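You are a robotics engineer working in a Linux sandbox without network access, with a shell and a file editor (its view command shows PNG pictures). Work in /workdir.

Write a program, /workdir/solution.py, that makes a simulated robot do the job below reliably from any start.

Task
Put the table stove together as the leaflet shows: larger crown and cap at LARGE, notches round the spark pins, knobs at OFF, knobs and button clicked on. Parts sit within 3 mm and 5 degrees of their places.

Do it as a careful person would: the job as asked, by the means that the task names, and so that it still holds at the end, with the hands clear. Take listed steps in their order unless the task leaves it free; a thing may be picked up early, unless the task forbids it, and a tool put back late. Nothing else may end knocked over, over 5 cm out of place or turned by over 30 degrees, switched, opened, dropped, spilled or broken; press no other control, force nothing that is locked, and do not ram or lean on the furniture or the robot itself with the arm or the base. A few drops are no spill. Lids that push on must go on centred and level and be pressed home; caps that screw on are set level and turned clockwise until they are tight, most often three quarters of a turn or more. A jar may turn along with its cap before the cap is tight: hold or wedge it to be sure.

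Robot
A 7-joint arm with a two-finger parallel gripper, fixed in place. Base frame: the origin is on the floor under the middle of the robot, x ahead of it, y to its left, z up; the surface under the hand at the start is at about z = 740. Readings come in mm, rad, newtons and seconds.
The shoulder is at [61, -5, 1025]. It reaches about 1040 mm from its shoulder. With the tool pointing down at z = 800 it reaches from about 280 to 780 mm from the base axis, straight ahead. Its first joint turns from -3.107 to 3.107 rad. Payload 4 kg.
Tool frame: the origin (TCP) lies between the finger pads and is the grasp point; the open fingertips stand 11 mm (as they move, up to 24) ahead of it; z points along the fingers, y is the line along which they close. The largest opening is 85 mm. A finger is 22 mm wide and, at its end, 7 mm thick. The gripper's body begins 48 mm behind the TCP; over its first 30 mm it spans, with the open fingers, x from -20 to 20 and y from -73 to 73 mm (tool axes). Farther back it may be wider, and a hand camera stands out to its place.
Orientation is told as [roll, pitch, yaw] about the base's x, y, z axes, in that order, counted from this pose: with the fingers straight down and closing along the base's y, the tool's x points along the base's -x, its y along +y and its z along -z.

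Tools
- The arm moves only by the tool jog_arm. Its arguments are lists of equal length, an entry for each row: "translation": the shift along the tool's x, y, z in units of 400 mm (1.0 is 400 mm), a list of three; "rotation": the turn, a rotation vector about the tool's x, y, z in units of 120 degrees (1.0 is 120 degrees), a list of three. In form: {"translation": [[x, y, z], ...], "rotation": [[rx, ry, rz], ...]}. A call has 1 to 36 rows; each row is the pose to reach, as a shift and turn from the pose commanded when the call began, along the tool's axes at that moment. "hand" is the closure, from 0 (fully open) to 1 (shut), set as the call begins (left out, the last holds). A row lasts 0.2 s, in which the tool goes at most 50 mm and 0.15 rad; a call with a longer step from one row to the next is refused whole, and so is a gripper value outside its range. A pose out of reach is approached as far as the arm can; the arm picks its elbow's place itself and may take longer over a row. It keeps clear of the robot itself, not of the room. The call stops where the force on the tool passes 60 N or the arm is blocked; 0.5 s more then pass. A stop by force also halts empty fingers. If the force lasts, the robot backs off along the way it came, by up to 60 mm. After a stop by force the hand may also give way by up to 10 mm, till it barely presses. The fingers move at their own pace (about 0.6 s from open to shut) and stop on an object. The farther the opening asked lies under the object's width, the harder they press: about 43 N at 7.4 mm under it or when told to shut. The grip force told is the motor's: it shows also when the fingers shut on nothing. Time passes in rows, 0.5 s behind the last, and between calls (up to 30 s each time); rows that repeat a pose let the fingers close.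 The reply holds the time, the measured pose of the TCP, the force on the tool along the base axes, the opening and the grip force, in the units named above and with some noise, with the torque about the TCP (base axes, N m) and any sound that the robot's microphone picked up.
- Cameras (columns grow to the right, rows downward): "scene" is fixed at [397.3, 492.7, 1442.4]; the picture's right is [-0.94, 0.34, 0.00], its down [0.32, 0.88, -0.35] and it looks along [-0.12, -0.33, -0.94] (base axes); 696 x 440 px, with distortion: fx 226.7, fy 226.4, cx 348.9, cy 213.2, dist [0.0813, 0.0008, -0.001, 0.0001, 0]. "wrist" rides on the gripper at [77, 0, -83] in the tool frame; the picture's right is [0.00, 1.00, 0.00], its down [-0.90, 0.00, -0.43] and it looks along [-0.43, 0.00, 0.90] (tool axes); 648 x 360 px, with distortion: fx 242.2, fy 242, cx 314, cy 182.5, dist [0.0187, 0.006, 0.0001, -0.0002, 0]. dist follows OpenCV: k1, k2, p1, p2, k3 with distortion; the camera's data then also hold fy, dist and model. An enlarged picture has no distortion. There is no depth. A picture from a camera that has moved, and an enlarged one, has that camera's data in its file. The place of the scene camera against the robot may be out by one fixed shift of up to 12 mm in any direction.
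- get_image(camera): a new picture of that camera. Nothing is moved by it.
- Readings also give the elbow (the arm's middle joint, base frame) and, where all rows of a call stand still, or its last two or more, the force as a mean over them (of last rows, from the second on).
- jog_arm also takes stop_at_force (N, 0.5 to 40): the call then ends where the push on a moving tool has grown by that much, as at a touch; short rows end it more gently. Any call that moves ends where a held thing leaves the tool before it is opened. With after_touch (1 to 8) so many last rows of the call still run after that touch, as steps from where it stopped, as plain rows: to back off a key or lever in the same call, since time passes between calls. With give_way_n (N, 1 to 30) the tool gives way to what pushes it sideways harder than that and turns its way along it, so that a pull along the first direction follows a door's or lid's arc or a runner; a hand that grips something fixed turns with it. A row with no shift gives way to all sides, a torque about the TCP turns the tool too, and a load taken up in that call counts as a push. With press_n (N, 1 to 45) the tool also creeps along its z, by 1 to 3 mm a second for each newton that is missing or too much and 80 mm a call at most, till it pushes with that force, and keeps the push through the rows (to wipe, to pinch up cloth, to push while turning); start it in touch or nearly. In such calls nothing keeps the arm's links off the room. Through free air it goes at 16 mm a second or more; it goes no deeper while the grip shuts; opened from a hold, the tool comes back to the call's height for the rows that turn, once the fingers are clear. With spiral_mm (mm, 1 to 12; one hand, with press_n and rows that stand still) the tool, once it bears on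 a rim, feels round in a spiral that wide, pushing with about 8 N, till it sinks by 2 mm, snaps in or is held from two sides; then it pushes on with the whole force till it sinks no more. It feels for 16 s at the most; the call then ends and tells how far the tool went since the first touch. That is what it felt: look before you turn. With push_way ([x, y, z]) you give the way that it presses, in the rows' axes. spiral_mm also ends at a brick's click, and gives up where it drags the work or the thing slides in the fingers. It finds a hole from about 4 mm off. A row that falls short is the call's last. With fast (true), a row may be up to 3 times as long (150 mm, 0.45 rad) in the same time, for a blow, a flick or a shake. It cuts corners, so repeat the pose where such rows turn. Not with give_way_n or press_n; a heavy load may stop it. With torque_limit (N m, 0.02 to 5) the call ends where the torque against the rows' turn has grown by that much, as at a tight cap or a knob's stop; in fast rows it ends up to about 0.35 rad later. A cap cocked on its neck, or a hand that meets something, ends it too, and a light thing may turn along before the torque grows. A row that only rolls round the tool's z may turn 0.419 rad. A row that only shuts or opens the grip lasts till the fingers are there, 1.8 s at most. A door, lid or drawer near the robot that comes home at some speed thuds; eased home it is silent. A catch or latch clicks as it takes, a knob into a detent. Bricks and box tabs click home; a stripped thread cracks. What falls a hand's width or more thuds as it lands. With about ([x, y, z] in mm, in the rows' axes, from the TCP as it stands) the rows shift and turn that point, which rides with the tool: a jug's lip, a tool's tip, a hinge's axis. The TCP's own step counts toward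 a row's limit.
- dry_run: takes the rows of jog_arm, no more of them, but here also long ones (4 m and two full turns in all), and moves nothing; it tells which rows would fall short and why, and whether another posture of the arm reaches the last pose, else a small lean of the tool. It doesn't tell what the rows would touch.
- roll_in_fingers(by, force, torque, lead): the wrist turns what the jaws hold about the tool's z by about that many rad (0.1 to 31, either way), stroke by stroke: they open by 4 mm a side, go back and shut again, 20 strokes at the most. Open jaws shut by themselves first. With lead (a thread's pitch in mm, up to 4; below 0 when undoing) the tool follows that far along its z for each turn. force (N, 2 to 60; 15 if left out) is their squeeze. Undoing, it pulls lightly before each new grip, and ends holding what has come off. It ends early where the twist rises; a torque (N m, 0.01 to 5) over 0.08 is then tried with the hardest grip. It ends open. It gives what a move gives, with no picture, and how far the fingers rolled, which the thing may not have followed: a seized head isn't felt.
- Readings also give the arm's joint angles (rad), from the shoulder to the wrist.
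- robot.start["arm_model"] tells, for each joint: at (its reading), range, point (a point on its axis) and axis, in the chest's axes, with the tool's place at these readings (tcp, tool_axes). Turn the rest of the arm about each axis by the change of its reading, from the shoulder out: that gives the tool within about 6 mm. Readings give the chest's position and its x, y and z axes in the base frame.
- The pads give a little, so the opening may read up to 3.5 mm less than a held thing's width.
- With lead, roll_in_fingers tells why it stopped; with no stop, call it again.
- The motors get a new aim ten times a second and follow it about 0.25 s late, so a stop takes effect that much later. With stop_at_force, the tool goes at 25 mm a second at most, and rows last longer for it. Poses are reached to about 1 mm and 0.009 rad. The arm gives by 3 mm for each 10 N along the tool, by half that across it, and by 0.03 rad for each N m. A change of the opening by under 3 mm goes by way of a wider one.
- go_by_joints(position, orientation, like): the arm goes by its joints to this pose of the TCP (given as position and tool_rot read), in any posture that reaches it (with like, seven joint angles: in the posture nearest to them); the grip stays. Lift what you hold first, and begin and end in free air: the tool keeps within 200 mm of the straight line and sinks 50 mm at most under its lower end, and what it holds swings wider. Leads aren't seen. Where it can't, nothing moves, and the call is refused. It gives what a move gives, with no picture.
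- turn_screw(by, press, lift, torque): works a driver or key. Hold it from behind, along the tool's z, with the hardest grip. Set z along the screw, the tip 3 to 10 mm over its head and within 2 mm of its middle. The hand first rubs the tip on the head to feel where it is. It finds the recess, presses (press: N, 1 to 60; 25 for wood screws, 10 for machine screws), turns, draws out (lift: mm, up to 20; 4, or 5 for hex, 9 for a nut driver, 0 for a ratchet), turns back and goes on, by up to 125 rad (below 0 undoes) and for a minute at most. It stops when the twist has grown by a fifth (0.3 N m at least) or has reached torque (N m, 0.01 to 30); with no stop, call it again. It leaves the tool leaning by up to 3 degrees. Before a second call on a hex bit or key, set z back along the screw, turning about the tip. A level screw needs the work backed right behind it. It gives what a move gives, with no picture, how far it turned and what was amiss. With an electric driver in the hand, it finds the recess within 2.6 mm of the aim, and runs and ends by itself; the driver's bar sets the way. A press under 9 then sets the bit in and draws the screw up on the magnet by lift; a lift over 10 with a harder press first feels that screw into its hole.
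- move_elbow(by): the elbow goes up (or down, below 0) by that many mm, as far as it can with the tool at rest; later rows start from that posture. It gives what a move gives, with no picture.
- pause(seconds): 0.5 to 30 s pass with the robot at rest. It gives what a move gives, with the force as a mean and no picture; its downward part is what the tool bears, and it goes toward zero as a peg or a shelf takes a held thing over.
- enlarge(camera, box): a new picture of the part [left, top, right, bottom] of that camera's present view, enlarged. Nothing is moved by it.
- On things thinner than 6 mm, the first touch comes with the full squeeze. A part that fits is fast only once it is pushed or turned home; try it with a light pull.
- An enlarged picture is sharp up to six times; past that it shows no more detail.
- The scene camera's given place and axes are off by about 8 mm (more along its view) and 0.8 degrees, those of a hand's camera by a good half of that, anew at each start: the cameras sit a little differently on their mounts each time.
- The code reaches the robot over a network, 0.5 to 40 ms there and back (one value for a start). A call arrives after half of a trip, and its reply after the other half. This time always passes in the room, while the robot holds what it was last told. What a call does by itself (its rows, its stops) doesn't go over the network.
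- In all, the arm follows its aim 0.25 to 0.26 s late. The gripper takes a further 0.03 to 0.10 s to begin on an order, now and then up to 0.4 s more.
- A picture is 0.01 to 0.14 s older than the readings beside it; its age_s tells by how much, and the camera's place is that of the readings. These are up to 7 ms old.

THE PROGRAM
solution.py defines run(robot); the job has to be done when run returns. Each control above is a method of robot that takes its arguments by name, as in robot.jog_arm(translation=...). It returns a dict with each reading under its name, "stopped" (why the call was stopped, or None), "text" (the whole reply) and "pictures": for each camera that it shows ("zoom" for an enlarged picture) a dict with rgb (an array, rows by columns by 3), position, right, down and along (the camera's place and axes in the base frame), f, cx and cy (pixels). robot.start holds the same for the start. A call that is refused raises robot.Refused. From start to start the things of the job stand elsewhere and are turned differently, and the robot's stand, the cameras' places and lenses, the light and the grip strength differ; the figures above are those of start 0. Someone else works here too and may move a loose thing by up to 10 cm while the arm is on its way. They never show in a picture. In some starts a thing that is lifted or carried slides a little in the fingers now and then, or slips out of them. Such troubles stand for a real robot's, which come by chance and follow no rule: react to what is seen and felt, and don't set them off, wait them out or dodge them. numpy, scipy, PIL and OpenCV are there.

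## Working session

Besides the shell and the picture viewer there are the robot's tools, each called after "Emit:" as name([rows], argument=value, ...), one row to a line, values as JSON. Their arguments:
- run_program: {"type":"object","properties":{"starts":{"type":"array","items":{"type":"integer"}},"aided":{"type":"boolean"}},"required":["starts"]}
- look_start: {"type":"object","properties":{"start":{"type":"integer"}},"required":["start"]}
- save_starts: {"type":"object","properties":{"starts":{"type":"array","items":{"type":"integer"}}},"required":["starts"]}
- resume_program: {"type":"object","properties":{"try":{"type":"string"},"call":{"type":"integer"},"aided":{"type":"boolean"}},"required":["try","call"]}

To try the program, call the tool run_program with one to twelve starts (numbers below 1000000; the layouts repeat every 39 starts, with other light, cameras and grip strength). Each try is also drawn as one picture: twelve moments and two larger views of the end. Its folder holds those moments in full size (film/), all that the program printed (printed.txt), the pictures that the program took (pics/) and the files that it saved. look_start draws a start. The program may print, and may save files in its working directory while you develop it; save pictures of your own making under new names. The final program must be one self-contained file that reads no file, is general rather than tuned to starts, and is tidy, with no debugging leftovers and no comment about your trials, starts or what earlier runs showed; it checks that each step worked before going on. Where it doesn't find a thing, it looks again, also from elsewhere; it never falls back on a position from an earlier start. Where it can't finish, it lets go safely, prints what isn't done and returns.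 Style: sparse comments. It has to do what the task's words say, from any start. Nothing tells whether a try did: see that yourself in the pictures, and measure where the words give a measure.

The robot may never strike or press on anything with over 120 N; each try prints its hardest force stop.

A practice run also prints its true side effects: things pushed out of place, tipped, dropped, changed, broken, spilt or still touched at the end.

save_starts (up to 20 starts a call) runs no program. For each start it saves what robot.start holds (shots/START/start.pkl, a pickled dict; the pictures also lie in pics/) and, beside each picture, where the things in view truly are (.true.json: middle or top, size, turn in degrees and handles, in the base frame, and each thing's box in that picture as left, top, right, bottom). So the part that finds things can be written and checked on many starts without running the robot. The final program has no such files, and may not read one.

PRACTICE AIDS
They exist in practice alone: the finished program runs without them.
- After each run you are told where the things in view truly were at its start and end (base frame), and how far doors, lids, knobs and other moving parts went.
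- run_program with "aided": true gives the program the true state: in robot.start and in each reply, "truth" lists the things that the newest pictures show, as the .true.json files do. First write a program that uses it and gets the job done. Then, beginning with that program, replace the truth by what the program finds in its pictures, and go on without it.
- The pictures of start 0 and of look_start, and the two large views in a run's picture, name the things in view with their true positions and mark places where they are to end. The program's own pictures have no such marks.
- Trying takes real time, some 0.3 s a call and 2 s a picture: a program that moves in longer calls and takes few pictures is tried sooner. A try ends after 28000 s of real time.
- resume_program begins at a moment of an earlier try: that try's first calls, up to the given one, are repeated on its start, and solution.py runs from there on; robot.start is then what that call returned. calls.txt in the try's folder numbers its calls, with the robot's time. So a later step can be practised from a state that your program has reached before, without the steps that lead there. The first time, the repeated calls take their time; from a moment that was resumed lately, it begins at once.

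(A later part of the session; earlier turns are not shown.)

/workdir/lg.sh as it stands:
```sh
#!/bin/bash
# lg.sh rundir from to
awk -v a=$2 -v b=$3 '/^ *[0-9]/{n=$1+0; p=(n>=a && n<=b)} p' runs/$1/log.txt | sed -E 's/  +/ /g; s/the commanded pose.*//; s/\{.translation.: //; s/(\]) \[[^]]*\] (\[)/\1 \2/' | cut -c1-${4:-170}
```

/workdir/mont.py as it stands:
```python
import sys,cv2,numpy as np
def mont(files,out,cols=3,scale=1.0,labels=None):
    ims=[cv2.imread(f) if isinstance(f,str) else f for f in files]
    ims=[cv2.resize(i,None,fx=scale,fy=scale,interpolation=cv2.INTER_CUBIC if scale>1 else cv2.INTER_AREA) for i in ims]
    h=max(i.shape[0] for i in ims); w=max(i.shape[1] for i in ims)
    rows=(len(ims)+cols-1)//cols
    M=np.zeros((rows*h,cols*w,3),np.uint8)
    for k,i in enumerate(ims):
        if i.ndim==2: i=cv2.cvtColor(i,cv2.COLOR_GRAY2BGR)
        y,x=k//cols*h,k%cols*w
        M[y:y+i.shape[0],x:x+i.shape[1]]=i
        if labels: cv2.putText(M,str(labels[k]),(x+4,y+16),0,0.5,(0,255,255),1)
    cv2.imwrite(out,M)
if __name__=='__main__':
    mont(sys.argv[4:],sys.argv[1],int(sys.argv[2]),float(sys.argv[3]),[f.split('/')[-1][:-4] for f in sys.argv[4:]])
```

```bash
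cd /workdir; ./lg.sh 024_start46 276 300 200; echo ======; grep -n "spark button" runs/024_start60/log.txt | head -60 | cut -c1-200
```

```text
 276 jog 11, 'stop_at_force': 6} [367.4 144. 849.4] [-1. -0.2 -1.1] 8.7 38.1 stopped in row 9: the force on the tool changed by as much a
down knob [-0.3 0.2 10.1 0. 0.2 -0.1] True [-1. -0.2 -1.1]
277 check_load<g knob score 0.93 sight 0.49 swell 0.1 [ 0.1 0. 0.2 -0.1 -0. -0.1] [368.2 144.5 809.7] lean 0.2 TRUE d=[1.2 0.5 0.2] yaw 0 tilt 1
277 check_load<g knob score 0.93 sight 0.49 swell 0.1 [ 0.1 0. 0.2 -0.1 -0. -0.1] [368.2 144.5 809.7] lean 0.2 TRUE d=[1.2 0.5 0.2] yaw 0 tilt 1
277 check_load<g knob score 0.93 sight 0.49 swell 0.1 [ 0.1 0. 0.2 -0.1 -0. -0.1] [368.2 144.5 809.7] lean 0.2 TRUE d=[1.2 0.5 0.2] yaw 0 tilt 1
slide knob [ 0. 0. 0. 0. -0. 0.] 8.7
 278 jog 4, 'press_n': 12, 'spiral_mm': 3} [367.2 143.6 840.3] [-0.4 -0.1 0.9] 8.7 37.6 snap stopped in row 4: it sank and bears again, or is held from t the tool went since the first touch: [0.0, -0.
 279 jog 8, 'press_n': 22} [367.2 143.6 840.3] [-4.6 -2.1 20.3] 8.7 38.0 
 280 jog 8, 'press_n': 3} [367.2 143.6 840.3] [-0.7 0.7 3.7] 8.7 37.4 
home knob True [-1. -0.3 1. -0.1 0.8 -0.1] ['snap']
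 281 jog 4, 'hand': 0.7588235294117647} [367.2 143.6 840.3] [ 0.7 -0.4 -0.2] 20.6 0.2 
 282 jog 3} [367.8 143.7 885.2] [-0.6 0.5 -1.3] 20.6 0.0 
283 is_seated<g knob score 0.72 sight 1.00 swell 0.1 [-0.4 -0.1 -0. -0. 0. -0.2] [367.1 144.3 799.4] lean 0.0 TRUE d=[ 0.1 0.3 -1.1] yaw -0 tilt 0
283 is_seated<g knob score 0.71 sight 1.00 swell 0.2 [-0.5 -0.1 -0.2 -0.2 0. -0.5] [367. 144.3 799.1] lean 0.2 TRUE d=[-0. 0.3 -1.4] yaw -1 tilt 0
seated knob
 284 jog 9} [255.8 -98.5 872.4] [-0.9 0.4 0.4] 20.6 0.1 
285 recognise<examine knob score 0.60 sight 1.00 swell -0.1 [-0.3 0.1 0.5 -0.2 2.1 1. ] [ 281.7 -111.3 738.3] lean 10.8 TRUE d=[-0.3 0.5 -1.4] yaw -10 tilt 0
 286 jog 4, 'hand': 0.8176470588235294} [255.9 -98.4 872.4] [ 0. 0.2 -0.1] 15.9 0.0 
 287 jog 9} [ 287.3 -112. 829.4] [ 0.3 -0.2 -0.2] 15.9 0.0 
288 measure<pick knob score 0.87 sight 1.00 swell 0.1 [ 1.8 2.2 1.3 6.2 -8.8 8.7] [ 284.6 -112.3 739. ] lean 0.2 TRUE d=[ 0.6 0.6 -0.5] yaw -1 tilt 0
288 measure<pick knob score 0.86 sight 1.00 swell 0.1 [ 0. 0. -0. -0. 0. 0.1] [ 284.6 -112.3 739. ] lean 0.2 TRUE d=[ 0.6 0.6 -0.5] yaw -1 tilt 0
288 measure<pick knob score 0.86 sight 1.00 swell -0.1 [ 0.3 0. -0.2 -0. 0. -0.1] [ 284.7 -112.6 739.6] lean 0.0 TRUE d=[0.7 0.4 0.1] yaw -1 tilt 0
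 289 jog 4} [ 283.6 -108.5 825.8] [-0.8 -0.2 0.8] 15.9 0.1 
 290 jog 9, 'stop_at_force': 4} [ 285.6 -108.7 811.7] [0.4 0. 0.4] 15.9 0.0 out of reach, approached as far as the arm can: row 4 (row 4: joint 4 at its end (1 is at the shoulder); short by 6.0 mm and
>>> Trying again: something is in the way at the knob.
 291 jog 9} [ 420.2 -155.3 1086.7] [ 0.1 0. -1.1] 15.9 0.0 
 292 jog 11} [ 444.3 36.5 1085.4] [ 0. -0.2 -0.2] 15.9 0.2 
 293 go_ {} [ 443.3 36.1 1085.7] [-0.1 0.2 -0.3] 15.9 0.1 
>>> untwist 293
 294 jog 9} [ 308.9 -121.5 963.3] [ 0.5 -0.2 -0.2] 15.9 0.0 
>>> search knob level
 296 jog 5} [256.6 -98.3 872. ] [ 0.4 0. -0.5] 15.9 0.0 
297 recognise<examine knob score 0.62 sight 1.00 swell -0.1 [-0.7 -0.1 -0.5 -0.8 3.4 1.1] [ 281.6 -111. 737.4] lean 11.3 TRUE d=[-0.2 1. -2.4] yaw -10 tilt 0
 298 jog 4, 'hand': 0.8176470588235294} [256.7 -98.3 872. ] [-0.5 0.3 0.2] 15.9 0.1 
 299 jog 9} [ 287.6 -110.4 828.3] [-0.7 0.8 0. ] 15.9 0.1 
300 measure<pick knob score 0.88 sight 1.00 swell 0.2 [ 2.1 1.7 2.3 7.4 -8.4 9.1] [ 284.2 -112.5 739.1] lean 0.1 TRUE d=[ 0.3 0.5 -0.4] yaw -1 tilt 0
300 measure<pick knob score 0.85 sight 1.00 swell 0.1 [ 0. 0. -0. -0. 0. -0.1] [ 284.3 -112.5 739.1] lean 0.1 TRUE d=[ 0.3 0.5 -0.4] yaw -1 tilt 0
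300 measure<pick knob score 0.86 sight 1.00 swell -0.1 [ 0.3 0. -0.2 -0. 0. -0.1] [ 284.4 -112.7 739.6] lean 0.0 TRUE d=[0.4 0.3 0.1] yaw -1 tilt 0
======
13:23 recognise<examine spark button score 0.99 sight 1.00 swell -0.3 [-0.3  0.1 -0.6 -0.3 -0.8  0.5] [ 372.5 -206.6  740.5] lean 0.6 TRUE d=[-2.6  1.5 -3.7] yaw -0 tilt 0
401:265 recognise<examine spark button score 1.00 sight 1.00 swell 0.1 [ 0.2 -0.1  0.8 -0.5 -0.6  0. ] [ 372.7 -207.4  743.2] lean 2.2 TRUE d=[-0.   0.5 -1. ] yaw -0 tilt 0
404:268 measure<pick spark button score 0.98 sight 1.00 swell -0.2 [-0.   0.1  1.   0.4  0.7  0. ] [ 372.7 -207.3  744.2] lean 3.0 TRUE d=[0.1 0.5 0. ] yaw 0 tilt 0
405:268 measure<pick spark button score 0.97 sight 1.00 swell -0.1 [ 0.  0. -0. -0. -0.  0.] [ 372.7 -207.3  744.2] lean 3.0 TRUE d=[0.1 0.5 0. ] yaw -0 tilt 0
406:268 measure<pick spark button score 0.97 sight 1.00 swell -0.2 [-0.1  0.  -0.   0.   0.  -0. ] [ 372.7 -207.3  743.6] lean 0.0 TRUE d=[-0.3  0.7 -0.6] yaw 0 tilt 0
410:272 pick<fill spark button score 0.84 sight 0.54 swell -0.1 [ 0.9 -0.9 -0.4  0.  -0.   0. ] [ 372.8 -206.9  743.3] lean 0.1 TRUE d=[-0.2  1.1 -0.9] yaw 0 tilt 0
411:272 pick<fill spark button score 0.84 sight 0.54 swell -0.1 [-0.  0. -0.  0. -0. -0.] [ 372.8 -206.9  743.3] lean 0.1 TRUE d=[-0.2  1.1 -0.9] yaw 0 tilt 0
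412:272 pick<fill spark button score 0.84 sight 0.54 swell -0.1 [-0.  0. -0.  0. -0. -0.] [ 372.8 -206.9  743.3] lean 0.1 TRUE d=[-0.2  1.1 -0.9] yaw 0 tilt 0
413:272 pick<fill spark button score 0.85 sight 0.54 swell -0.1 [-0.  0. -0.  0. -0. -0.] [ 372.8 -206.9  743.3] lean 0.1 TRUE d=[-0.2  1.1 -0.9] yaw 0 tilt 0
416:275 check_load<g spark button score 0.80 sight 0.55 swell -0.1 [-0. -0.  0.  0.  0. -0.] [351.3 131.8 832.5] lean 0.4 TRUE d=[-0.7  0.8 -0.7] yaw -0 tilt 0
417:275 check_load<g spark button score 0.80 sight 0.55 swell -0.1 [-0. -0.  0.  0.  0. -0.] [351.3 131.8 832.5] lean 0.4 TRUE d=[-0.7  0.8 -0.7] yaw -0 tilt 0
418:275 check_load<g spark button score 0.80 sight 0.55 swell -0.1 [ 0. -0.  0.  0.  0. -0.] [351.4 131.8 832.5] lean 0.4 TRUE d=[-0.7  0.8 -0.7] yaw -0 tilt 0
419:slide spark button [ 0. -0.  0.  0. -0. -0.] 17.8
422:down spark button [ 0.4 -0.4  1.1  0.   0.1  0. ] True [ 0.4 -0.7  1. ]
425:home spark button False [ 1.  -0.6 -6.7  0.1 -0.1  0.1] ['snap', 'pop']
428:282 check_load<g spark button score 0.22 sight 0.57 swell -0.1 [ 3.2 -0.3 -4.4  0.1  0.  -0. ] [353.7 132.4 825.4] lean 0.1 TRUE d=[  2.7   1.4 -11.8] yaw 0 tilt 0
429:282 check_load<g spark button score 0.22 sight 0.57 swell -0.1 [ 3.2 -0.3 -4.4  0.1  0.  -0. ] [353.7 132.4 825.4] lean 0.1 TRUE d=[  2.7   1.4 -11.8] yaw 0 tilt 0
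430:282 check_load<g spark button score 0.07 sight 0.52 swell -0.1 [ 0.6  0.  -0.3  0.  -0.   0. ] [351.3 131.8 829.5] lean 0.1 TRUE d=[ 0.3  0.8 -7.7] yaw 0 tilt 0
431:282 check_load<g spark button score 0.89 sight 0.40 swell -0.1 [-0.8  0.3  6.5  0.1  0.   0. ] [349.8 131.6 836.3] lean 0.1 TRUE d=[-1.2  0.6 -0.9] yaw 0 tilt 0
432:282 check_load<g spark button score 0.29 sight 0.62 swell -0.1 [ 0.1 -0.1 -2.5  0.1 -0.   0. ] [350.8 131.5 822.3] lean 0.1 TRUE d=[ -0.2   0.5 -14.9] yaw 0 tilt 0
433:282 check_load<g spark button score 0.27 sight 0.70 swell -0.1 [-6.6 -0.1 -4.7  0.2 -0.  -0. ] [344.5 129.2 815.1] lean 0.2 TRUE d=[ -6.5  -1.8 -22.1] yaw 0 tilt 0
434:slide spark button [-0.9  0.3  6.5  0.1  0.   0. ] 17.5
437:down spark button [ 0.5 -0.4  0.7  0.2  0.1  0. ] True [-0.1 -0.7  1.6]
441:home spark button False [ 0.3 -0.4 -0.4  0.1 -0.   0. ] []
444:290 check_load<g spark button score 0.90 sight 0.49 swell -0.1 [ 0.1 -0.   0.2  0.2  0.   0. ] [351.3 131.2 832.1] lean 0.2 TRUE d=[-0.7  0.2 -1.1] yaw 0 tilt 1
445:290 check_load<g spark button score 0.90 sight 0.49 swell -0.1 [ 0.1 -0.   0.2  0.2  0.   0. ] [351.3 131.2 832.1] lean 0.2 TRUE d=[-0.7  0.2 -1.1] yaw 0 tilt 1
446:290 check_load<g spark button score 0.90 sight 0.49 swell -0.1 [ 0.1 -0.   0.2  0.2  0.   0. ] [351.3 131.2 832.1] lean 0.2 TRUE d=[-0.7  0.2 -1.1] yaw 0 tilt 1
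447:slide spark button [ 0.  0.  0. -0. -0. -0.] 17.5
450:down spark button [ 0.1 -0.4  0.8 -0.2  0.1  0. ] True [ 0.5 -1.2  1.3]
454:home spark button False [ 0.2 -0.3 -0.1 -0.2  0.   0. ] []
455:>>> Trying again: the spark button does not go home.
458:298 check_load<g spark button score 0.99 sight 0.49 swell -0.1 [ 0.1 -0.   0.3  0.1  0.   0. ] [ 454.4 -258.   779.7] lean 0.3 TRUE d=[-0.7  1.  -1.5] yaw 0 tilt 0
459:298 check_load<g spark button score 0.99 sight 0.49 swell -0.1 [ 0.1 -0.   0.3  0.1  0.   0. ] [ 454.4 -258.   779.7] lean 0.3 TRUE d=[-0.7  1.  -1.5] yaw 0 tilt 0
460:298 check_load<g spark button score 0.99 sight 0.49 swell -0.1 [ 0.1 -0.   0.3  0.1  0.   0. ] [ 454.4 -258.   779.7] lean 0.3 TRUE d=[-0.7  1.  -1.5] yaw 0 tilt 0
461:slide spark button [ 0.  0.  0. -0. -0. -0.] 17.5
464:down spark button [-0.5 -0.5  0.5 -0.2  0.1 -0.2] True [-0.4  0.8  0.3]
469:304 recognise<examine spark button score 1.00 sight 1.00 swell -0.1 [ 0.   0.  -0.8  0.2 -0.1  0. ] [ 454.8 -256.2  743.6] lean 0.1 TRUE d=[-0.2  0.8 -0.6] yaw 0 tilt 0
472:307 measure<pick spark button score 0.99 sight 1.00 swell 0.0 [-0.1 -0.3 -0.3 -1.2  0.7 -0. ] [ 454.5 -256.   743.3] lean 1.3 TRUE d=[-0.4  0.9 -0.9] yaw 0 tilt 0
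473:307 measure<pick spark button score 0.98 sight 1.00 swell 0.0 [-0. -0. -0.  0. -0. -0.] [ 454.5 -256.   743.3] lean 1.3 TRUE d=[-0.4  0.9 -0.9] yaw 0 tilt 0
474:307 measure<pick spark button score 0.99 sight 1.00 swell -0.4 [ 0.1  0.2 -0.1 -0.  -0.   0. ] [ 454.7 -256.2  743.6] lean 0.0 TRUE d=[-0.3  0.8 -0.6] yaw 0 tilt 0
478:311 pick<fill spark button score 0.92 sight 0.52 swell 0.0 [ 1.6  0.1 -0.2  0.1  0.   0. ] [ 454.2 -256.3  743.4] lean 0.1 TRUE d=[-0.8  0.7 -0.8] yaw 0 tilt 0
479:311 pick<fill spark button score 0.92 sight 0.52 swell 0.0 [ 0.  -0.  -0.   0.1  0.   0. ] [ 454.2 -256.3  743.4] lean 0.2 TRUE d=[-0.8  0.7 -0.8] yaw 0 tilt 0
480:311 pick<fill spark button score 0.92 sight 0.52 swell 0.0 [ 0.  -0.  -0.   0.1  0.   0. ] [ 454.2 -256.3  743.4] lean 0.2 TRUE d=[-0.8  0.7 -0.8] yaw 0 tilt 0
481:311 pick<fill spark button score 0.92 sight 0.52 swell 0.0 [ 0.   0.  -0.   0.1  0.   0. ] [ 454.2 -256.3  743.4] lean 0.2 TRUE d=[-0.8  0.7 -0.8] yaw 0 tilt 0
484:314 check_load<g spark button score 0.88 sight 0.52 swell 0.0 [-0.  -0.1 -0.1  0.1  0.   0. ] [351.1 130.4 831.2] lean 0.3 TRUE d=[ 0.1  0.3 -1. ] yaw 0 tilt 0
485:314 check_load<g spark button score 0.88 sight 0.52 swell 0.0 [-0.  -0.1 -0.1  0.1  0.   0. ] [351.1 130.4 831.2] lean 0.3 TRUE d=[ 0.1  0.3 -1. ] yaw 0 tilt 0
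486:314 check_load<g spark button score 0.88 sight 0.52 swell 0.0 [-0.  -0.1 -0.1  0.1  0.   0. ] [351.1 130.4 831.2] lean 0.4 TRUE d=[ 0.1  0.3 -1. ] yaw 0 tilt 0
487:slide spark button [-0.  0.  0. -0. -0. -0.] 17.4
490:down spark button [ 0.6 -0.   1.  -0.1 -0.1  0. ] True [1.2 0.4 0.8]
493:home spark button False [ 0.4 -0.  -6.7 -0.1 -0.1  0. ] ['snap', 'pop']
496:321 check_load<g spark button score 0.92 sight 0.49 swell 0.0 [-0.1 -0.4  6.2 -0.1  0.  -0. ] [350.9 128.8 837.2] lean 0.2 TRUE d=[-0.1 -0.2 -1. ] yaw -0 tilt 0
497:321 check_load<g spark button score 0.92 sight 0.49 swell 0.0 [-0.1 -0.4  6.2 -0.1  0.  -0. ] [350.9 128.8 837.2] lean 0.2 TRUE d=[-0.1 -0.2 -1. ] yaw -0 tilt 0
498:321 check_load<g spark button score 0.00 sight 0.52 swell 0.0 [ 0.  0.  0.  0.  0. -0.] [350.9 129.2 831. ] lean 0.2 TRUE d=[-0.1  0.1 -7.2] yaw -0 tilt 0
499:slide spark button [-0.1 -0.4  6.2 -0.   0.   0. ] 17.4
502:down spark button [ 0.6 -0.1  0.8  0.   0.1  0. ] True [ 1.  -0.2  0.8]
505:home spark button False [ 0.8  0.1 -0.5  0.1 -0.1  0. ] ['snap', 'pop']
508:328 check_load<g spark button score 0.95 sight 0.49 swell 0.0 [ 0.   0.   0.  -0.1  0.   0. ] [350.7 129.6 831. ] lean 0.1 TRUE d=[-0.3 -0.4 -1.2] yaw 0 tilt 0
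509:328 check_load<g spark button score 0.95 sight 0.49 swell 0.0 [ 0.   0.   0.  -0.1  0.   0. ] [350.7 129.6 831. ] lean 0.1 TRUE d=[-0.3 -0.4 -1.2] yaw 0 tilt 0
510:328 check_load<g spark button score 0.95 sight 0.49 swell 0.0 [-0.   0.   0.  -0.1  0.   0. ] [350.7 129.6 831. ] lean 0.2 TRUE d=[-0.3 -0.4 -1.2] yaw 0 tilt 0
511:slide spark button [ 0. -0.  0.  0. -0.  0.] 17.4
```

```bash
cd /workdir; ./lg.sh 024_start60 273 360 200 | grep -v -E "check_load<|measure<|pick<"; echo; grep -h -E "^home (spark|knob [TF])" runs/02[2-4]*/log.txt | sort | uniq -c | sort -rn | awk '{print $3,$4,$5,$NF}' | sort | uniq -c
```

```text
 273 jog 2} [ 372.6 -207.2 801.5] [-0.7 -0.7 -0.7] 17.8 23.1 
 274 jog 14} [351.4 131.4 860.7] [-0.5 -0.3 0.6] 17.8 22.6 
slide spark button [ 0. -0. 0. 0. -0. -0.] 17.8
 276 jog 2} [351.7 131.4 857.1] [-0.6 0.5 0.4] 17.8 23.0 
 277 jog 11, 'stop_at_force': 6} [352.1 130.6 827.2] [ 0.4 -0.7 1. ] 17.8 22.7 stopped in row 11: the force on the tool changed by as much 
down spark button [ 0.4 -0.4 1.1 0. 0.1 0. ] True [ 0.4 -0.7 1. ]
 278 jog 8, 'press_n': 22} [352.8 130.3 819.2] [-1.6 -4. 22.6] 17.5 22.6 snap 
 279 jog 8, 'press_n': 3} [352.7 130.6 819.4] [ 1.4 -1.7 4.8] 17.5 22.6 pop 
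home spark button False [ 1. -0.6 -6.7 0.1 -0.1 0.1] ['snap', 'pop']
 280 jog 3} [352. 131. 848.2] [ 0. -0.3 0.2] 17.5 23.1 
 281 jog 3} [350.9 131.2 858.4] [-0.3 0. 0. ] 17.5 23.0 
slide spark button [-0.9 0.3 6.5 0.1 0. 0. ] 17.5
 283 jog 2} [351.5 130.5 848.7] [-0.8 -0.2 -0.9] 17.5 22.6 
 284 jog 11, 'stop_at_force': 6} [353.1 130.7 820.3] [-0.1 -0.7 1.6] 17.5 22.9 stopped in row 11: the force on the tool changed by as much 
down spark button [ 0.5 -0.4 0.7 0.2 0.1 0. ] True [-0.1 -0.7 1.6]
 285 jog 8, 'press_n': 22} [353.1 130.4 819.1] [-1.9 -3.3 22.5] 17.5 23.2 
 286 jog 8, 'press_n': 32} [353.1 130.4 819.1] [-3.7 -3.5 30.3] 17.5 22.8 
 287 jog 8, 'press_n': 3} [352.9 130.6 819.2] [ 1.3 -1.2 3.1] 17.5 22.7 
home spark button False [ 0.3 -0.4 -0.4 0.1 -0. 0. ] []
 288 jog 2} [352.7 130.9 848.1] [-1.2 -0.7 0.7] 17.5 22.3 
 289 jog 3} [352.3 130.9 853.9] [ 0. -0.1 -0.3] 17.5 22.7 
slide spark button [ 0. 0. 0. -0. -0. -0.] 17.5
 291 jog 2} [352.4 131. 849.5] [0.3 0.3 0.7] 17.5 22.4 
 292 jog 11, 'stop_at_force': 6} [352.7 130.7 820.4] [ 0.5 -1.2 1.3] 17.5 22.4 stopped in row 11: the force on the tool changed by as much 
down spark button [ 0.1 -0.4 0.8 -0.2 0.1 0. ] True [ 0.5 -1.2 1.3]
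 293 jog 8, 'press_n': 22} [353. 130.4 819.3] [-2. -3.8 23.5] 17.5 22.9 
 294 jog 8, 'press_n': 32} [353. 130.4 819.3] [-3. -4.4 30.6] 17.5 22.7 
 295 jog 8, 'press_n': 3} [352.7 130.8 819.5] [1.5 0. 2.5] 17.5 22.9 
home spark button False [ 0.2 -0.3 -0.1 -0.2 0. 0. ] []
>>> Trying again: the spark button does not go home.
 296 jog 2} [351.9 131.8 848.2] [-0.5 0.9 -0.2] 17.5 22.5 
 297 jog 22} [ 454.6 -259.2 801.6] [0.7 0.9 0.2] 17.5 22.5 
slide spark button [ 0. 0. 0. -0. -0. -0.] 17.5
 299 jog 2} [ 454.8 -257.7 797.6] [ 0. 0.8 -0.3] 17.5 23.1 
 300 jog 11, 'stop_at_force': 6} [ 455.3 -257. 768.2] [-0.4 0.8 0.3] 17.5 22.4 stopped in row 11: the force on the tool changed by as much 
down spark button [-0.5 -0.5 0.5 -0.2 0.1 -0.2] True [-0.4 0.8 0.3]
 301 jog 4, 'hand': 0.6470588235294117} [ 455.3 -257. 768.2] [-0.2 -0.5 0.5] 30.1 0.1 
 302 jog 4} [ 455.2 -257.1 813.1] [ 0.1 0.7 -0.7] 30.1 0.0 
>>> aside
 303 jog 16} [ 402.3 -222.6 860.2] [-1. -0.6 0.3] 30.1 0.0 
304 recognise<examine spark button score 1.00 sight 1.00 swell -0.1 [ 0. 0. -0.8 0.2 -0.1 0. ] [ 454.8 -256.2 743.6] lean 0.1 TRUE d=[-0.2 0.8 -0.6] yaw 0 tilt 0
 305 jog 4, 'hand': 0.6470588235294117} [ 402.5 -222.6 860.4] [-0.4 0.1 -0.4] 30.1 0.1 
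 306 jog 5} [ 455.8 -255.3 821. ] [-0.3 -0.5 -0.1] 29.6 0.1 
 308 jog 2} [ 455.9 -255.8 815.7] [0.6 0. 0.6] 29.6 0.1 
 309 jog 9, 'stop_at_force': 4} [ 454.3 -256.8 771.6] [-0.2 -0.5 0.1] 29.6 0.0 
 310 jog 4, 'hand': 1.0} [ 454.2 -256.8 771.6] [ 0.1 0.3 -0.1] 17.4 22.6 
 312 jog 3} [ 455.1 -256.6 801.4] [ 0. -0.1 0.2] 17.4 22.7 
 313 jog 21} [351.3 129.6 859.4] [ 0.4 0.5 -0.1] 17.4 22.3 
slide spark button [-0. 0. 0. -0. -0. -0.] 17.4
 315 jog 2} [352.3 129.7 855.6] [-0.1 0.2 0.5] 17.4 22.7 
 316 jog 11, 'stop_at_force': 6} [352.3 129.6 826.8] [1.2 0.4 0.8] 17.4 23.0 stopped in row 11: the force on the tool changed by as much 
down spark button [ 0.6 -0. 1. -0.1 -0.1 0. ] True [1.2 0.4 0.8]
 317 jog 8, 'press_n': 22} [352.8 129.8 819.3] [-0.6 -0.1 19.5] 17.4 22.6 snap 
 318 jog 8, 'press_n': 3} [352.1 129.5 819.1] [0.9 0.4 3. ] 17.4 22.8 pop 
home spark button False [ 0.4 -0. -6.7 -0.1 -0.1 0. ] ['snap', 'pop']
 319 jog 2} [351.9 128.9 847.7] [-0.5 -0.3 0.1] 17.4 22.5 
 320 jog 3} [351.3 129. 858.8] [-0.4 -0.1 -0.5] 17.4 22.7 
slide spark button [-0.1 -0.4 6.2 -0. 0. 0. ] 17.4
 322 jog 2} [352. 129.8 848.8] [0.3 0.2 0.6] 17.4 23.1 
 323 jog 11, 'stop_at_force': 6} [352.4 129.9 820.4] [ 1. -0.2 0.8] 17.4 23.0 stopped in row 11: the force on the tool changed by as much 
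down spark button [ 0.6 -0.1 0.8 0. 0.1 0. ] True [ 1. -0.2 0.8]
 324 jog 8, 'press_n': 22} [352.8 129.9 819. ] [-0.8 -3.3 22.4] 17.4 23.0 snap 
 325 jog 8, 'press_n': 3} [352.5 130.1 819.1] [ 0.7 -0.5 2.7] 17.4 23.2 pop 
home spark button False [ 0.8 0.1 -0.5 0.1 -0.1 0. ] ['snap', 'pop']
 326 jog 2} [350.6 130.3 848.1] [ 0.6 -0.9 0.6] 17.4 22.8 
 327 jog 3} [350.9 129.4 853. ] [ 0.5 0.3 -0.7] 17.4 22.7 
slide spark button [ 0. -0. 0. 0. -0. 0.] 17.4
 329 jog 2} [351.4 129.1 848.8] [-0.6 -0.2 -0.3] 17.4 23.2 
 330 jog 11, 'stop_at_force': 6} [352.7 129.1 820.3] [-0.5 -0.4 1.7] 17.4 22.9 stopped in row 11: the force on the tool changed by as much 
down spark button [ 0.6 -0.9 0.7 0.1 0. 0. ] True [-0.5 -0.4 1.7]
 331 jog 8, 'press_n': 22} [353. 129.8 819.2] [-2.5 -2.4 24.6] 17.4 22.8 
 332 jog 8, 'press_n': 32} [353. 129.8 819.2] [-4.3 -4. 34.8] 17.4 23.1 
 333 jog 8, 'press_n': 3} [352.8 129.9 819.3] [ 0.4 -1.5 3.2] 17.4 22.7 
home spark button False [ 1. -0.2 -0.3 0.1 -0.1 0. ] []
>>> Trying again: the spark button does not go home.
 334 jog 3} [352.2 129.6 848.1] [ 0.4 -0.5 -0.2] 17.4 22.7 
 335 jog 22} [ 454. -256.1 801.4] [ 0.2 -0.7 -0.3] 17.4 22.9 
slide spark button [ 0. -0. 0. 0. -0. 0.] 17.4
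 337 jog 2} [ 454.4 -256.1 797. ] [-1. 0.5 -0.2] 17.4 22.5 
 338 jog 11, 'stop_at_force': 6} [ 454.2 -256.9 768.2] [-0.2 0.7 0.6] 17.4 22.1 stopped in row 11: the force on the tool changed by as much 
down spark button [ 0.3 -0.6 0.5 0.1 0.3 0. ] True [-0.2 0.7 0.6]
 339 jog 4, 'hand': 0.6470588235294117} [ 454.3 -257.1 768.1] [-0.4 -0.6 0.2] 30.3 0.0 
 340 jog 3} [ 454.1 -257.5 813.5] [0.3 0.7 0.2] 30.3 0.1 
>>> aside
 341 jog 5} [ 403.7 -222.6 861.9] [ 0.5 0.4 -0.3] 30.3 0.1 
342 recognise<examine spark button score 1.00 sight 1.00 swell -0.1 [ 0.1 0.1 -0.7 0.4 -0.3 -0.3] [ 454.2 -257.3 743.9] lean 0.7 TRUE d=[ 0.1 0.7 -0.3] yaw -0 tilt 0
 343 jog 4, 'hand': 0.6470588235294117} [ 403.6 -222.5 861.6] [-0.4 -0.6 -0.2] 30.3 0.0 
 344 jog 5} [ 453.3 -257.3 822. ] [ 0.4 0.9 -0.3] 30.3 0.1 
 346 jog 2} [ 453.8 -257.2 816.5] [-0.1 0.6 -0.6] 30.3 0.1 
 347 jog 9, 'stop_at_force': 4} [ 454.1 -257.5 771.5] [-1.1 0.4 0.3] 30.3 0.0 
 348 jog 4, 'hand': 1.0} [ 453.9 -257.6 771.3] [ 0.3 0.1 -0.2] 17.4 22.8 
 350 jog 2} [ 454.4 -257.2 801.5] [ 0.2 -0.4 0.3] 17.4 22.6 
 351 jog 21} [350.1 129.5 858.6] [ 0.1 0.6 -0.7] 17.4 22.9 
slide spark button [ 0. -0. 0. 0. -0. 0.] 17.4
 353 jog 2} [351.8 129.1 855.5] [0.1 0.9 0.2] 17.4 23.3 
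 354 jog 11, 'stop_at_force': 6} [352.3 130.2 826.6] [ 0.7 -0.4 0.8] 17.4 23.0 stopped in row 11: the force on the tool changed by as much 
down spark button [ 0.7 0.2 1.1 -0.3 -0.1 0.1] True [ 0.7 -0.4 0.8]
 355 jog 8, 'press_n': 22} [352.9 130.1 819.9] [-0.2 0. 19.1] 17.4 22.4 snap 
 356 jog 8, 'press_n': 3} [352.9 130.1 819.7] [2.7 0.8 2. ] 17.4 23.3 
home spark button True [ 1.2 0. -5.8 -0.1 -0.1 0.2] ['snap']
 357 jog 4, 'hand': 0.6470588235294117} [351.7 129.3 819. ] [-0.8 -0.8 -0.8] 30.2 0.0 
 358 jog 3} [351.8 130.8 863.2] [-0.6 0. 0.2] 30.2 0.1 
359 is_seated<g spark button score 0.99 sight 1.00 swell -0.1 [-0. 0.1 -0. -0. 0. 0. ] [352.5 130.3 797.5] lean 0.0 TRUE d=[-0.5 0.3 -0.7] yaw 0 tilt 0
359 is_seated<g spark button score 0.99 sight 1.00 swell 0.0 [ 0.1 0. -0.1 -0.3 -0. 0. ] [352.5 130.2 797.4] lean 0.3 TRUE d=[-0.5 0.3 -0.8] yaw -0 tilt 0
seated spark button
 360 jog 9} [425. 209. 952.5] [ 0.4 0.5 -0.4] 30.2 0.1 

      1 knob False [ []
      1 knob True [ 'snap']
      8 knob True [ ['snap']
      2 knob True [-0.1 ['snap']
      3 knob True [-0.2 ['snap']
      4 knob True [-0.3 ['snap']
      1 knob True [-0.4 'snap']
      2 knob True [-0.5 ['snap']
      1 knob True [-0.6 'snap']
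      4 knob True [-0.6 ['snap']
      1 knob True [-0.7 ['snap']
      1 knob True [-0.8 'snap']
      2 knob True [-0.8 ['snap']
      1 knob True [-0.9 'snap']
      1 knob True [-1. 'snap']
      1 knob True [-1. ['snap']
      1 knob True [-1.2 'snap']
      1 knob True [-1.3 ['snap']
      1 knob True [-1.4 'snap']
      1 knob True [-1.4 ['snap']
      2 knob True [-1.5 ['snap']
      3 spark button False 'pop']
      3 spark button False []
     14 spark button True ['snap']
```

```bash
cd /workdir; ./lg.sh 024_start46 230 243 200 | grep -v -E "measure<"; echo ....; ./lg.sh 024_start46 286 292 400; echo; ./lg.sh 024_start59 262 310 200 | grep -v -E "check_load<"
```

```text
 230 jog 2} [292.2 149.8 811. ] [ 0.1 -0.2 -0.1] 9.0 37.6 
 231 jog 22} [335. 146.5 901.8] [ 0.3 -0.5 -0.1] 9.0 37.8 
 232 jog 14} [363.2 143.9 874.2] [-0.4 -0.2 0.6] 9.0 37.8 
233 check_load<g knob score 0.71 sight 0.27 swell 0.3 [ 0.1 0.3 0.6 -0.8 0. 3.5] [379. 143.5 838.9] lean 33.7 TRUE d=[ 5. -0.6 3.3] yaw 2 tilt 0
233 check_load<g knob score 0.66 sight 0.28 swell 0.3 [ 0.2 0.3 1.1 -0.5 0.5 1.7] [378.6 143.5 839.4] lean 34.2 TRUE d=[ 4.6 -0.5 3.7] yaw -0 tilt 0
233 check_load<g knob score 0.70 sight 0.28 swell 0.3 [ 0. 0.1 0.1 -0.2 0. 0.4] [379.2 143.6 838.6] lean 33.7 TRUE d=[ 5.3 -0.4 3. ] yaw -2 tilt 0
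slide knob [-0.1 -0.1 0.6 0.8 -0. 3.5] 9.0
 234 jog 2} [364.3 145.3 870. ] [-0.5 0.2 -1.1] 9.0 38.2 
 235 jog 11, 'stop_at_force': 6} [363.5 146.1 850.9] [-1.2 0.3 1.6] 9.0 38.3 stopped in row 9: the force on the tool changed by as much a
down knob [ 0.3 0.5 11.1 0. -0.2 0.1] True [-1.2 0.3 1.6]
236 check_load<g knob score 0.66 sight 0.28 swell 0.3 [-0.1 0. -0.5 0.2 0. -0.7] [379.6 144.3 815.4] lean 33.9 TRUE d=[ 4.6 -1.3 2.8] yaw 1 tilt 1
236 check_load<g knob score 0.67 sight 0.28 swell 0.3 [ 0. 0. -0.1 0.2 0.3 -0.8] [379.3 144.3 815.7] lean 34.2 TRUE d=[ 4.3 -1.2 3. ] yaw 1 tilt 1
236 check_load<g knob score 0.65 sight 0.27 swell 0.3 [-0.1 -0.1 -0.5 0.1 0. -1.5] [379.6 144.4 815.3] lean 33.9 TRUE d=[ 4.6 -1.2 2.7] yaw 1 tilt 1
slide knob [-0. 0. 0. -0. 0. 0.] 9.0
 237 jog 4, 'press_n': 12, 'spiral_mm': 3} [362.9 144.1 841.2] [-0.2 -1. 0.3] 9.0 38.2 snap stopped in row 4: it sank and bears again, or is held from t the tool went since the first touch: [-0.7, -2.
 238 jog 8, 'press_n': 22} [362.8 144.1 841.2] [-3.4 -2.9 19.9] 9.0 37.4 
 239 jog 8, 'press_n': 3} [362.9 144.1 841.2] [0. 0.2 2.7] 9.0 38.3 
home knob True [-0.3 -1.4 1.4 0.2 -0.2 0. ] ['snap']
 240 jog 4, 'hand': 0.7588235294117647} [362.8 144.2 840.4] [ 0. -0.2 0. ] 20.9 0.0 
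 241 jog 3} [363. 143.7 886.5] [-0.6 0.5 -0.2] 20.9 0.0 
242 is_seated<g knob score 0.78 sight 1.00 swell 0.2 [ 0.6 -0.2 0. 0. -0. -4.6] [368. 144.1 799.4] lean 0.0 TRUE d=[ 1. 0.1 -1.1] yaw -1 tilt 0
242 is_seated<g knob score 0.78 sight 1.00 swell 0.2 [ 0.5 -0.2 0.1 0.3 -0.3 -4. ] [368. 144.2 799.5] lean 0.5 TRUE d=[ 0.9 0.1 -1. ] yaw -0 tilt 0
>>> UNSEATED knob
>>> Trying again: the knob does not sit right.
 243 jog 19} [357.2 141.3 987.3] [0.3 0. 0.5] 20.9 0.0 
....
 286 jog 4, 'hand': 0.8176470588235294} [255.9 -98.4 872.4] [ 0. 0.2 -0.1] 15.9 0.0 
 287 jog 9} [ 287.3 -112. 829.4] [ 0.3 -0.2 -0.2] 15.9 0.0 
288 measure<pick knob score 0.87 sight 1.00 swell 0.1 [ 1.8 2.2 1.3 6.2 -8.8 8.7] [ 284.6 -112.3 739. ] lean 0.2 TRUE d=[ 0.6 0.6 -0.5] yaw -1 tilt 0
288 measure<pick knob score 0.86 sight 1.00 swell 0.1 [ 0. 0. -0. -0. 0. 0.1] [ 284.6 -112.3 739. ] lean 0.2 TRUE d=[ 0.6 0.6 -0.5] yaw -1 tilt 0
288 measure<pick knob score 0.86 sight 1.00 swell -0.1 [ 0.3 0. -0.2 -0. 0. -0.1] [ 284.7 -112.6 739.6] lean 0.0 TRUE d=[0.7 0.4 0.1] yaw -1 tilt 0
 289 jog 4} [ 283.6 -108.5 825.8] [-0.8 -0.2 0.8] 15.9 0.1 
 290 jog 9, 'stop_at_force': 4} [ 285.6 -108.7 811.7] [0.4 0. 0.4] 15.9 0.0 out of reach, approached as far as the arm can: row 4 (row 4: joint 4 at its end (1 is at the shoulder); short by 6.0 mm and 0.0 rad)
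>>> Trying again: something is in the way at the knob.
 291 jog 9} [ 420.2 -155.3 1086.7] [ 0.1 0. -1.1] 15.9 0.0 
 292 jog 11} [ 444.3 36.5 1085.4] [ 0. -0.2 -0.2] 15.9 0.2 

 262 jog 11, 'stop_at_force': 6} [410.6 162.3 845.2] [1.8 0.2 0.2] 8.8 25.9 snap stopped in row 11: the force on the tool changed by as much 
down knob [-0.3 -0.4 0.6 -0. 0.3 -0.1] True [1.8 0.2 0.2]
 263 jog 8, 'press_n': 22} [410.5 162.2 844.9] [-4.1 -2.8 20.4] 8.8 26.1 
 264 jog 8, 'press_n': 3} [410.5 162.2 844.9] [ 0.3 -0.3 2.9] 8.8 25.3 
home knob True [-0.1 -0.4 0.3 -0. -0.1 -0. ] ['snap']
 265 jog 4, 'hand': 0.7588235294117647} [410.4 162.5 843.3] [-1.1 -0.6 -0.9] 20.0 0.0 
 266 jog 3} [410. 162.5 888.7] [ 0. 0.6 -0.7] 20.0 0.1 
267 is_seated<g knob score 0.60 sight 1.00 swell 0.2 [-0. 0. -0. 0. 0. -0.6] [410.9 161.4 799.8] lean 0.0 TRUE d=[ 0.9 -0.6 -0.7] yaw -0 tilt 0
267 is_seated<g knob score 0.61 sight 1.00 swell 0.4 [ 1.7 -0.1 2.6 -0.3 -0.9 -0.6] [412.3 162.5 802.4] lean 1.0 TRUE d=[2.1 0.4 1.9] yaw -0 tilt 0
seated knob
 268 jog 9} [503.6 -21. 854.2] [ 0.2 -0.1 0. ] 20.0 0.0 
269 recognise<examine spark button score 0.58 sight 1.00 swell -0.6 [-0.1 -0.1 -4.3 -0.8 -0.2 0.5] [567.7 -23.4 730. ] lean 1.7 TRUE d=[ 0.5 -1.3 -14.2] yaw -0 tilt 0
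 270 jog 2} [506.3 -20.5 842.9] [ 0.4 0.3 -0.8] 20.0 0.0 
 272 jog 13} [565. -27.9 859.6] [0. 0.5 0.5] 20.0 0.2 
 274 jog 19} [564.8 -17.9 887.2] [0.7 0.2 0.2] 20.0 0.1 
 275 jog 2} [565.3 -18.3 860.3] [ 0. -0.4 0.1] 20.0 0.0 
276 stray3 spark button score 0.97 sight 1.00 swell -0.4 [ 0. 0. -0. -0. -0. 0.2] [567.2 -22.7 744.1] lean 0.5 TRUE d=[ 0.2 -0.7 -0.1] yaw -0 tilt 0
 277 jog 4, 'hand': 0.6470588235294117} [565.2 -18.2 860.4] [ 0. -0.2 -0.1] 30.0 0.0 
 278 jog 13} [566.9 -22.6 822. ] [-0.6 -0.1 -0.2] 30.0 0.0 
279 measure<pick spark button score 0.73 sight 1.00 swell -0.4 [ 0.2 0.1 0.1 -0.1 0. -0. ] [567.4 -22.6 744.2] lean 0.5 TRUE d=[ 21.4 -58.6 -0. ] yaw -0 tilt 0
279 measure<pick spark button score 0.00 sight 1.00 swell 0.0 [0. 0. 0. 0. 0. 0.] [567.4 -22.6 744.2] lean 0.5 TRUE d=[ 21.4 -58.6 -0. ] yaw -0 tilt 0
279 measure<pick spark button score 0.00 sight 1.00 swell 0.0 [0. 0. 0. 0. 0. 0.] [567.4 -22.6 743.9] lean 0.0 TRUE d=[ 21.4 -58.6 -0.3] yaw -0 tilt 0
>>> Trying again: the spark button has moved.
 280 jog 6} [504.8 -20.1 959.3] [-1.4 0.7 0.5] 30.0 0.0 
282 recognise<examine spark button score 1.00 sight 1.00 swell -0.7 [ 0. 0.2 -2.4 0.5 0.8 0.2] [536.4 63.4 738.6] lean 16.5 TRUE d=[-0.6 2.8 -5.8] yaw 0 tilt 0
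>>> search spark button level
 283 jog 6} [475.1 55.2 852.7] [ 0.4 -0.2 1.1] 30.0 0.0 
 285 jog 12} [534.5 57.8 869.1] [ 0.8 0.7 -0.3] 30.0 0.2 
 287 jog 19} [533.2 68.3 887.2] [-0.1 -0.3 -0.7] 30.0 0.0 
 288 jog 2} [532.2 66.9 868.2] [-0.3 -1.3 -0.3] 30.0 0.0 
289 stray3 spark button score 0.96 sight 1.00 swell -0.3 [ 0. -0. 0. -0. -0. 0.6] [538.2 58.5 743.8] lean 0.6 TRUE d=[ 0.2 -0.5 -0.4] yaw -0 tilt 0
 290 jog 4, 'hand': 0.6470588235294117} [532.3 67. 868.4] [-0.3 0.3 -0.4] 30.0 0.0 
 291 jog 5} [538. 59.1 821.5] [-0.6 0.5 -1.2] 30.0 0.0 
292 measure<pick spark button score 0.97 sight 1.00 swell -0.4 [ 0.2 0.2 0.3 0.1 -0.1 0. ] [538.4 58.8 744.1] lean 0.6 TRUE d=[ 0.4 -0.2 -0.1] yaw 0 tilt 0
292 measure<pick spark button score 0.95 sight 1.00 swell -0.4 [ 0. 0. -0. 0. 0. -0.] [538.4 58.8 744.1] lean 0.6 TRUE d=[ 0.4 -0.2 -0.1] yaw 0 tilt 0
292 measure<pick spark button score 0.96 sight 1.00 swell -0.4 [-0. 0.1 -0.1 0. 0. 0. ] [538.4 58.9 743.9] lean 0.0 TRUE d=[ 0.4 -0.1 -0.3] yaw 0 tilt 0
 293 jog 2} [538.1 59.7 816.4] [-0.2 0. 0.4] 30.0 0.0 
 294 jog 9, 'stop_at_force': 4} [538.6 58.4 774.4] [ 0.7 -1. 1. ] 30.0 0.1 stopped in row 9: the force on the tool changed by as much a
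>>> Trying again: something is in the way at the spark button.
 295 jog 13} [477.8 51.2 959.6] [-0.1 0. -0.1] 30.0 0.1 
>>> search spark button level
 297 jog 4} [476.5 52.1 857.4] [-0.4 1.2 0.5] 30.0 0.0 
298 recognise<examine spark button score 1.00 sight 1.00 swell -0.0 [ 0. 0. -0.1 0. -0.1 0.1] [538.7 58.7 743.5] lean 0.2 TRUE d=[ 0.7 -0.3 -0.7] yaw 0 tilt 0
 299 jog 4, 'hand': 0.6470588235294117} [476.6 52.2 857.7] [ 0.1 0.2 -0.4] 30.0 0.2 
 300 jog 11} [537.7 58.5 822.7] [ 0. -0.2 1.1] 30.0 0.1 
301 measure<pick spark button score 0.97 sight 1.00 swell -0.2 [-0.5 0.2 0.5 1.1 1.1 0. ] [538.2 58.8 744. ] lean 1.4 TRUE d=[ 0.3 -0.3 -0.2] yaw 0 tilt 0
301 measure<pick spark button score 0.95 sight 1.00 swell -0.2 [-0. -0. -0. 0. -0. 0.] [538.2 58.8 744. ] lean 1.4 TRUE d=[ 0.3 -0.3 -0.2] yaw 0 tilt 0
301 measure<pick spark button score 0.96 sight 1.00 swell -0.4 [ 0.1 -0.1 -0.1 0. 0. -0. ] [538.3 58.8 743.9] lean 0.0 TRUE d=[ 0.3 -0.2 -0.3] yaw 0 tilt 0
 302 jog 2} [538.4 58.7 817.5] [-0.4 -0.3 -0.7] 30.0 0.1 
 303 jog 10, 'stop_at_force': 4} [538.6 59.2 774.4] [-0.4 -0.6 -0.4] 30.0 0.0 stopped in row 10: the force on the tool changed by as much 
>>> Trying again: something is in the way at the spark button.
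 304 jog 13} [478. 51.6 958.6] [ 0.6 -1.1 -0.2] 30.0 0.0 
>>> search spark button level
 306 jog 4} [476.5 50.5 857.6] [-0.6 0.8 0.7] 30.0 0.1 
307 recognise<examine spark button score 1.00 sight 1.00 swell -0.0 [ 0. 0. -0.1 0. -0.2 -0.1] [538.6 58.8 743.7] lean 0.2 TRUE d=[ 0.6 -0.2 -0.5] yaw -0 tilt 0
 308 jog 4, 'hand': 0.6470588235294117} [476.7 50.6 858. ] [0. 0.4 0.1] 30.0 0.1 
 309 jog 11} [538.2 58.2 821. ] [-0.6 0.7 -0.9] 30.0 0.0 
310 measure<pick spark button score 0.98 sight 1.00 swell -0.1 [-0.7 0.1 0.3 1.3 1.4 0. ] [538. 58.9 744. ] lean 1.8 TRUE d=[ 0.1 -0.3 -0.2] yaw 0 tilt 0
310 measure<pick spark button score 0.96 sight 1.00 swell -0.1 [-0. -0. -0. -0. -0. 0.] [537.9 58.9 744. ] lean 1.8 TRUE d=[ 0.1 -0.3 -0.2] yaw 0 tilt 0
310 measure<pick spark button score 0.95 sight 1.00 swell -0.4 [ 0.1 -0.1 -0.1 0. 0. 0. ] [538. 58.8 743.9] lean 0.0 TRUE d=[ 0. -0.2 -0.3] yaw 0 tilt 0
```

```bash
cd /workdir; grep -E "^ +(289|290|301|302|349|350|351|352|353|354) " runs/024_start46/log.txt | cut -c1-260; ./lg.sh 024_start46 222 230 220; ls runs/024_start46/f022* runs/024_start46/f023*; grep -h -E "^home spark" runs/02[2-4]*/log.txt; ./lg.sh 024_start59 311 316 200 | grep -v "<"
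```

```text
  289 jog {'translation': 4} [ 283.6 -108.5  825.8] [-0.81  0.33 -0.58  2.53  0.93  0.36 -1.7 ] [-0.8 -0.2  0.8] 15.9 0.1 
  290 jog {'translation': 9, 'stop_at_force': 4} [ 285.6 -108.7  811.7] [-1.23  0.96 -1.5   2.53  1.36  1.14 -2.32] [0.4 0.  0.4] 15.9 0.0  out of reach, approached as far as the arm can: row 4 (row 4: joint 4 at its end (1 is at the shoulder); short by 6.0 mm
  301 jog {'translation': 4} [ 284.  -109.3  827.3] [-0.78  0.32 -0.54  2.53  0.88  0.35 -1.63] [ 0.9 -0.1 -0.2] 15.9 0.1 
  302 jog {'translation': 10, 'stop_at_force': 4} [ 285.  -109.8  809.8] [-1.22  0.98 -1.5   2.53  1.37  1.16 -2.33] [-0.7 -0.1 -0.8] 15.9 0.0  out of reach, approached as far as the arm can: row 5 (row 5: joint 4 at its end (1 is at the shoulder); short by 6.
  349 jog {'translation': 9} [ 313.7 -125.9  962. ] [-0.28  0.22  0.23  1.94 -0.04  1.23  0.07] [ 0.2  0.1 -0.4] 15.9 0.1 
  351 jog {'translation': 5} [254.8 -97.8 870.3] [-0.27  0.15  0.22  2.4  -0.04  0.66  0.06] [-1.1 -0.2 -0.3] 15.9 0.0 
  353 jog {'translation': 11} [ 279.7 -112.4  874.4] [-0.18  0.28  0.04  2.25  0.27  0.82  0.64] [1.3 0.4 0.2] 15.9 0.0 
222 recognise<examine knob score 0.90 sight 1.00 swell 0.0 [-0.4 0.1 -0.6 0.3 2.4 0. ] [289.4 150.7 738.7] lean 2.3 TRUE d=[ 0.9 0.8 -0.8] yaw 0 tilt 0
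 223 jog 4, 'hand': 0.7588235294117647} [253.8 128.1 869. ] [ 0.2 -0.5 0.4] 20.3 0.0 
 224 jog 10} [291.5 149.5 830.4] [-0.4 0. 0.2] 20.3 0.0 
225 measure<pick knob score 0.83 sight 1.00 swell 0.2 [ 0.6 -0. 0.5 -0.2 -2.3 -0.6] [288.8 150.8 739.2] lean 0.2 TRUE d=[ 0.8 0.8 -0.3] yaw -0 tilt 0
225 measure<pick knob score 0.89 sight 1.00 swell 0.1 [ 0. 0. -0. -0. -0. 0.] [288.8 150.8 739.2] lean 0.2 TRUE d=[ 0.8 0.8 -0.3] yaw -0 tilt 0
225 measure<pick knob score 0.87 sight 1.00 swell -0.1 [-0.2 0. -0.2 -0. -0. 0.5] [289. 150.8 739.6] lean 0.0 TRUE d=[1. 0.8 0.1] yaw 0 tilt 0
 226 jog 2} [293. 150.3 826.2] [ 0.3 -0.6 -0.1] 20.3 0.0 
 227 jog 9, 'stop_at_force': 4} [292. 149.4 781. ] [ 0. -0.4 0.6] 20.3 0.1 
 228 jog 4, 'hand': 1.0} [292.3 149.9 781. ] [-0.8 0. -1.2] 9.0 37.4 
229 pick<fill knob score 0.45 sight 0.46 swell 0.3 [-0.9 0.6 0.4 0.4 0.1 0.6] [289.3 151.9 739.6] lean 0.7 TRUE d=[ 1.3 0.7 -0.9] yaw 1 tilt 0
229 pick<fill knob score 0.47 sight 0.45 swell 0.3 [-1.2 -0.3 -1.1 -0.7 0. -0.6] [288. 151.7 738.5] lean 0.0 TRUE d=[ 0. 0.7 -2. ] yaw 0 tilt 0
229 pick<fill knob score 0.48 sight 0.45 swell 0.3 [-1.1 -0.3 -1. -0.8 0.7 -0.6] [288. 151.7 738.6] lean 0.7 TRUE d=[ 0.1 0.7 -1.9] yaw -0 tilt 0
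229 pick<fill knob score 0.44 sight 0.45 swell 0.3 [ 0.1 -0. 0.1 0.1 0. -0.1] [289.4 151.9 739.7] lean 0.7 TRUE d=[ 1.4 0.7 -0.8] yaw 0 tilt 0
229 pick<fill knob score 0.64 sight 0.24 swell 0.3 [-2.4 0.1 2.2 -0.2 33.7 -2.3] [277.9 154.9 744.6] lean 33.7 TRUE d=[-3.4 2. 2. ] yaw -2 tilt 0
229 pick<fill knob score 0.48 sight 0.45 swell 0.3 [-1.1 -0.2 4. -0.8 0.6 -0.7] [288. 151.7 738.6] lean 0.6 TRUE d=[ 0.1 0.7 -1.9] yaw -0 tilt 0
229 pick<fill knob score 0.31 sight 0.67 swell 0.3 [-1.1 0.4 -1.4 -0.4 7.6 -0.7] [286.2 153. 728.4] lean 7.6 TRUE d=[ -0.2 1.5 -12.2] yaw -0 tilt 0
 230 jog 2} [292.2 149.8 811. ] [ 0.1 -0.2 -0.1] 9.0 37.6 
runs/024_start46/f0220_is_seated.jpg
runs/024_start46/f0222_recognise.jpg
runs/024_start46/f0225_measure.jpg
runs/024_start46/f0229_pick.jpg
runs/024_start46/f0233_check_load.jpg
runs/024_start46/f0236_check_load.jpg
home spark button True [-0.9  0.2 -3.1  0.2 -0.  -0.1] ['snap']
home spark button True [ 0.6  1.  -5.   0.1 -0.2  0.1] ['snap']
home spark button True [ 0.4  1.7 -0.3  0.1  0.1 -0.1] ['snap']
home spark button True [-1.3  0.5 -0.   0.3 -0.  -0. ] ['snap']
home spark button True [-1.2  0.1  0.1  0.  -1.8 -0.1] ['snap']
home spark button True [-0.3  0.7  0.   0.1  0.1  0. ] ['snap']
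home spark button True [ 1.1  0.9 -1.7 -0.1 -0.  -0. ] ['snap']
home spark button True [ 0.9 -1.   0.   0.7 -0.4  0.7] ['snap']
home spark button True [-0.8  0.2 -1.   0.   0.3 -0. ] ['snap']
home spark button True [ 0.4  0.7 -0.6  0.5  0.4  0.2] ['snap']
home spark button True [ 0.   0.9 -0.3  0.  -0.1  0.1] ['snap']
home spark button True [ 0.3  0.5 -0.2 -0.1 -0.3 -0.3] ['snap']
home spark button True [-1.7  0.7  0.3 -0.   0.1 -0.1] ['snap']
home spark button False [ 1.  -0.6 -6.7  0.1 -0.1  0.1] ['snap', 'pop']
home spark button False [ 0.3 -0.4 -0.4  0.1 -0.   0. ] []
home spark button False [ 0.2 -0.3 -0.1 -0.2  0.   0. ] []
home spark button False [ 0.4 -0.  -6.7 -0.1 -0.1  0. ] ['snap', 'pop']
home spark button False [ 0.8  0.1 -0.5  0.1 -0.1  0. ] ['snap', 'pop']
home spark button False [ 1.  -0.2 -0.3  0.1 -0.1  0. ] []
home spark button True [ 1.2  0.  -5.8 -0.1 -0.1  0.2] ['snap']
 311 jog 2} [538.6 58.5 817.4] [-1.3 -0.7 -0.9] 30.0 0.0 
 312 jog 10, 'stop_at_force': 4} [538.4 59.7 774.3] [-0.4 -0.2 -0.3] 30.0 0.1 stopped in row 10: the force on the tool changed by as much 
 313 jog 4, 'hand': 1.0} [538.8 58.7 775.4] [ 0.6 -0.6 1.6] 18.2 26.7 
 315 jog 3} [537.7 59.3 804.5] [0.1 0.7 0.2] 18.2 25.6 
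 316 jog 12} [337.5 241.2 863.3] [ 0.7 -0.8 0.2] 18.2 25.9 
```

```bash
cd /workdir; python3 mont.py v/m1.png 3 0.8 runs/024_start46/f0225_measure.jpg runs/024_start46/f0229_pick.jpg runs/024_start46/f0233_check_load.jpg runs/024_start59/f0292_measure.jpg runs/024_start50/f0332_is_seated.jpg runs/024_start39/f0297_is_seated.jpg runs/024_start44/f0298_is_seated.jpg runs/024_start59/f0338_is_seated.jpg runs/024_start49/f0314_is_seated.jpg
```

```text
(no output)
```

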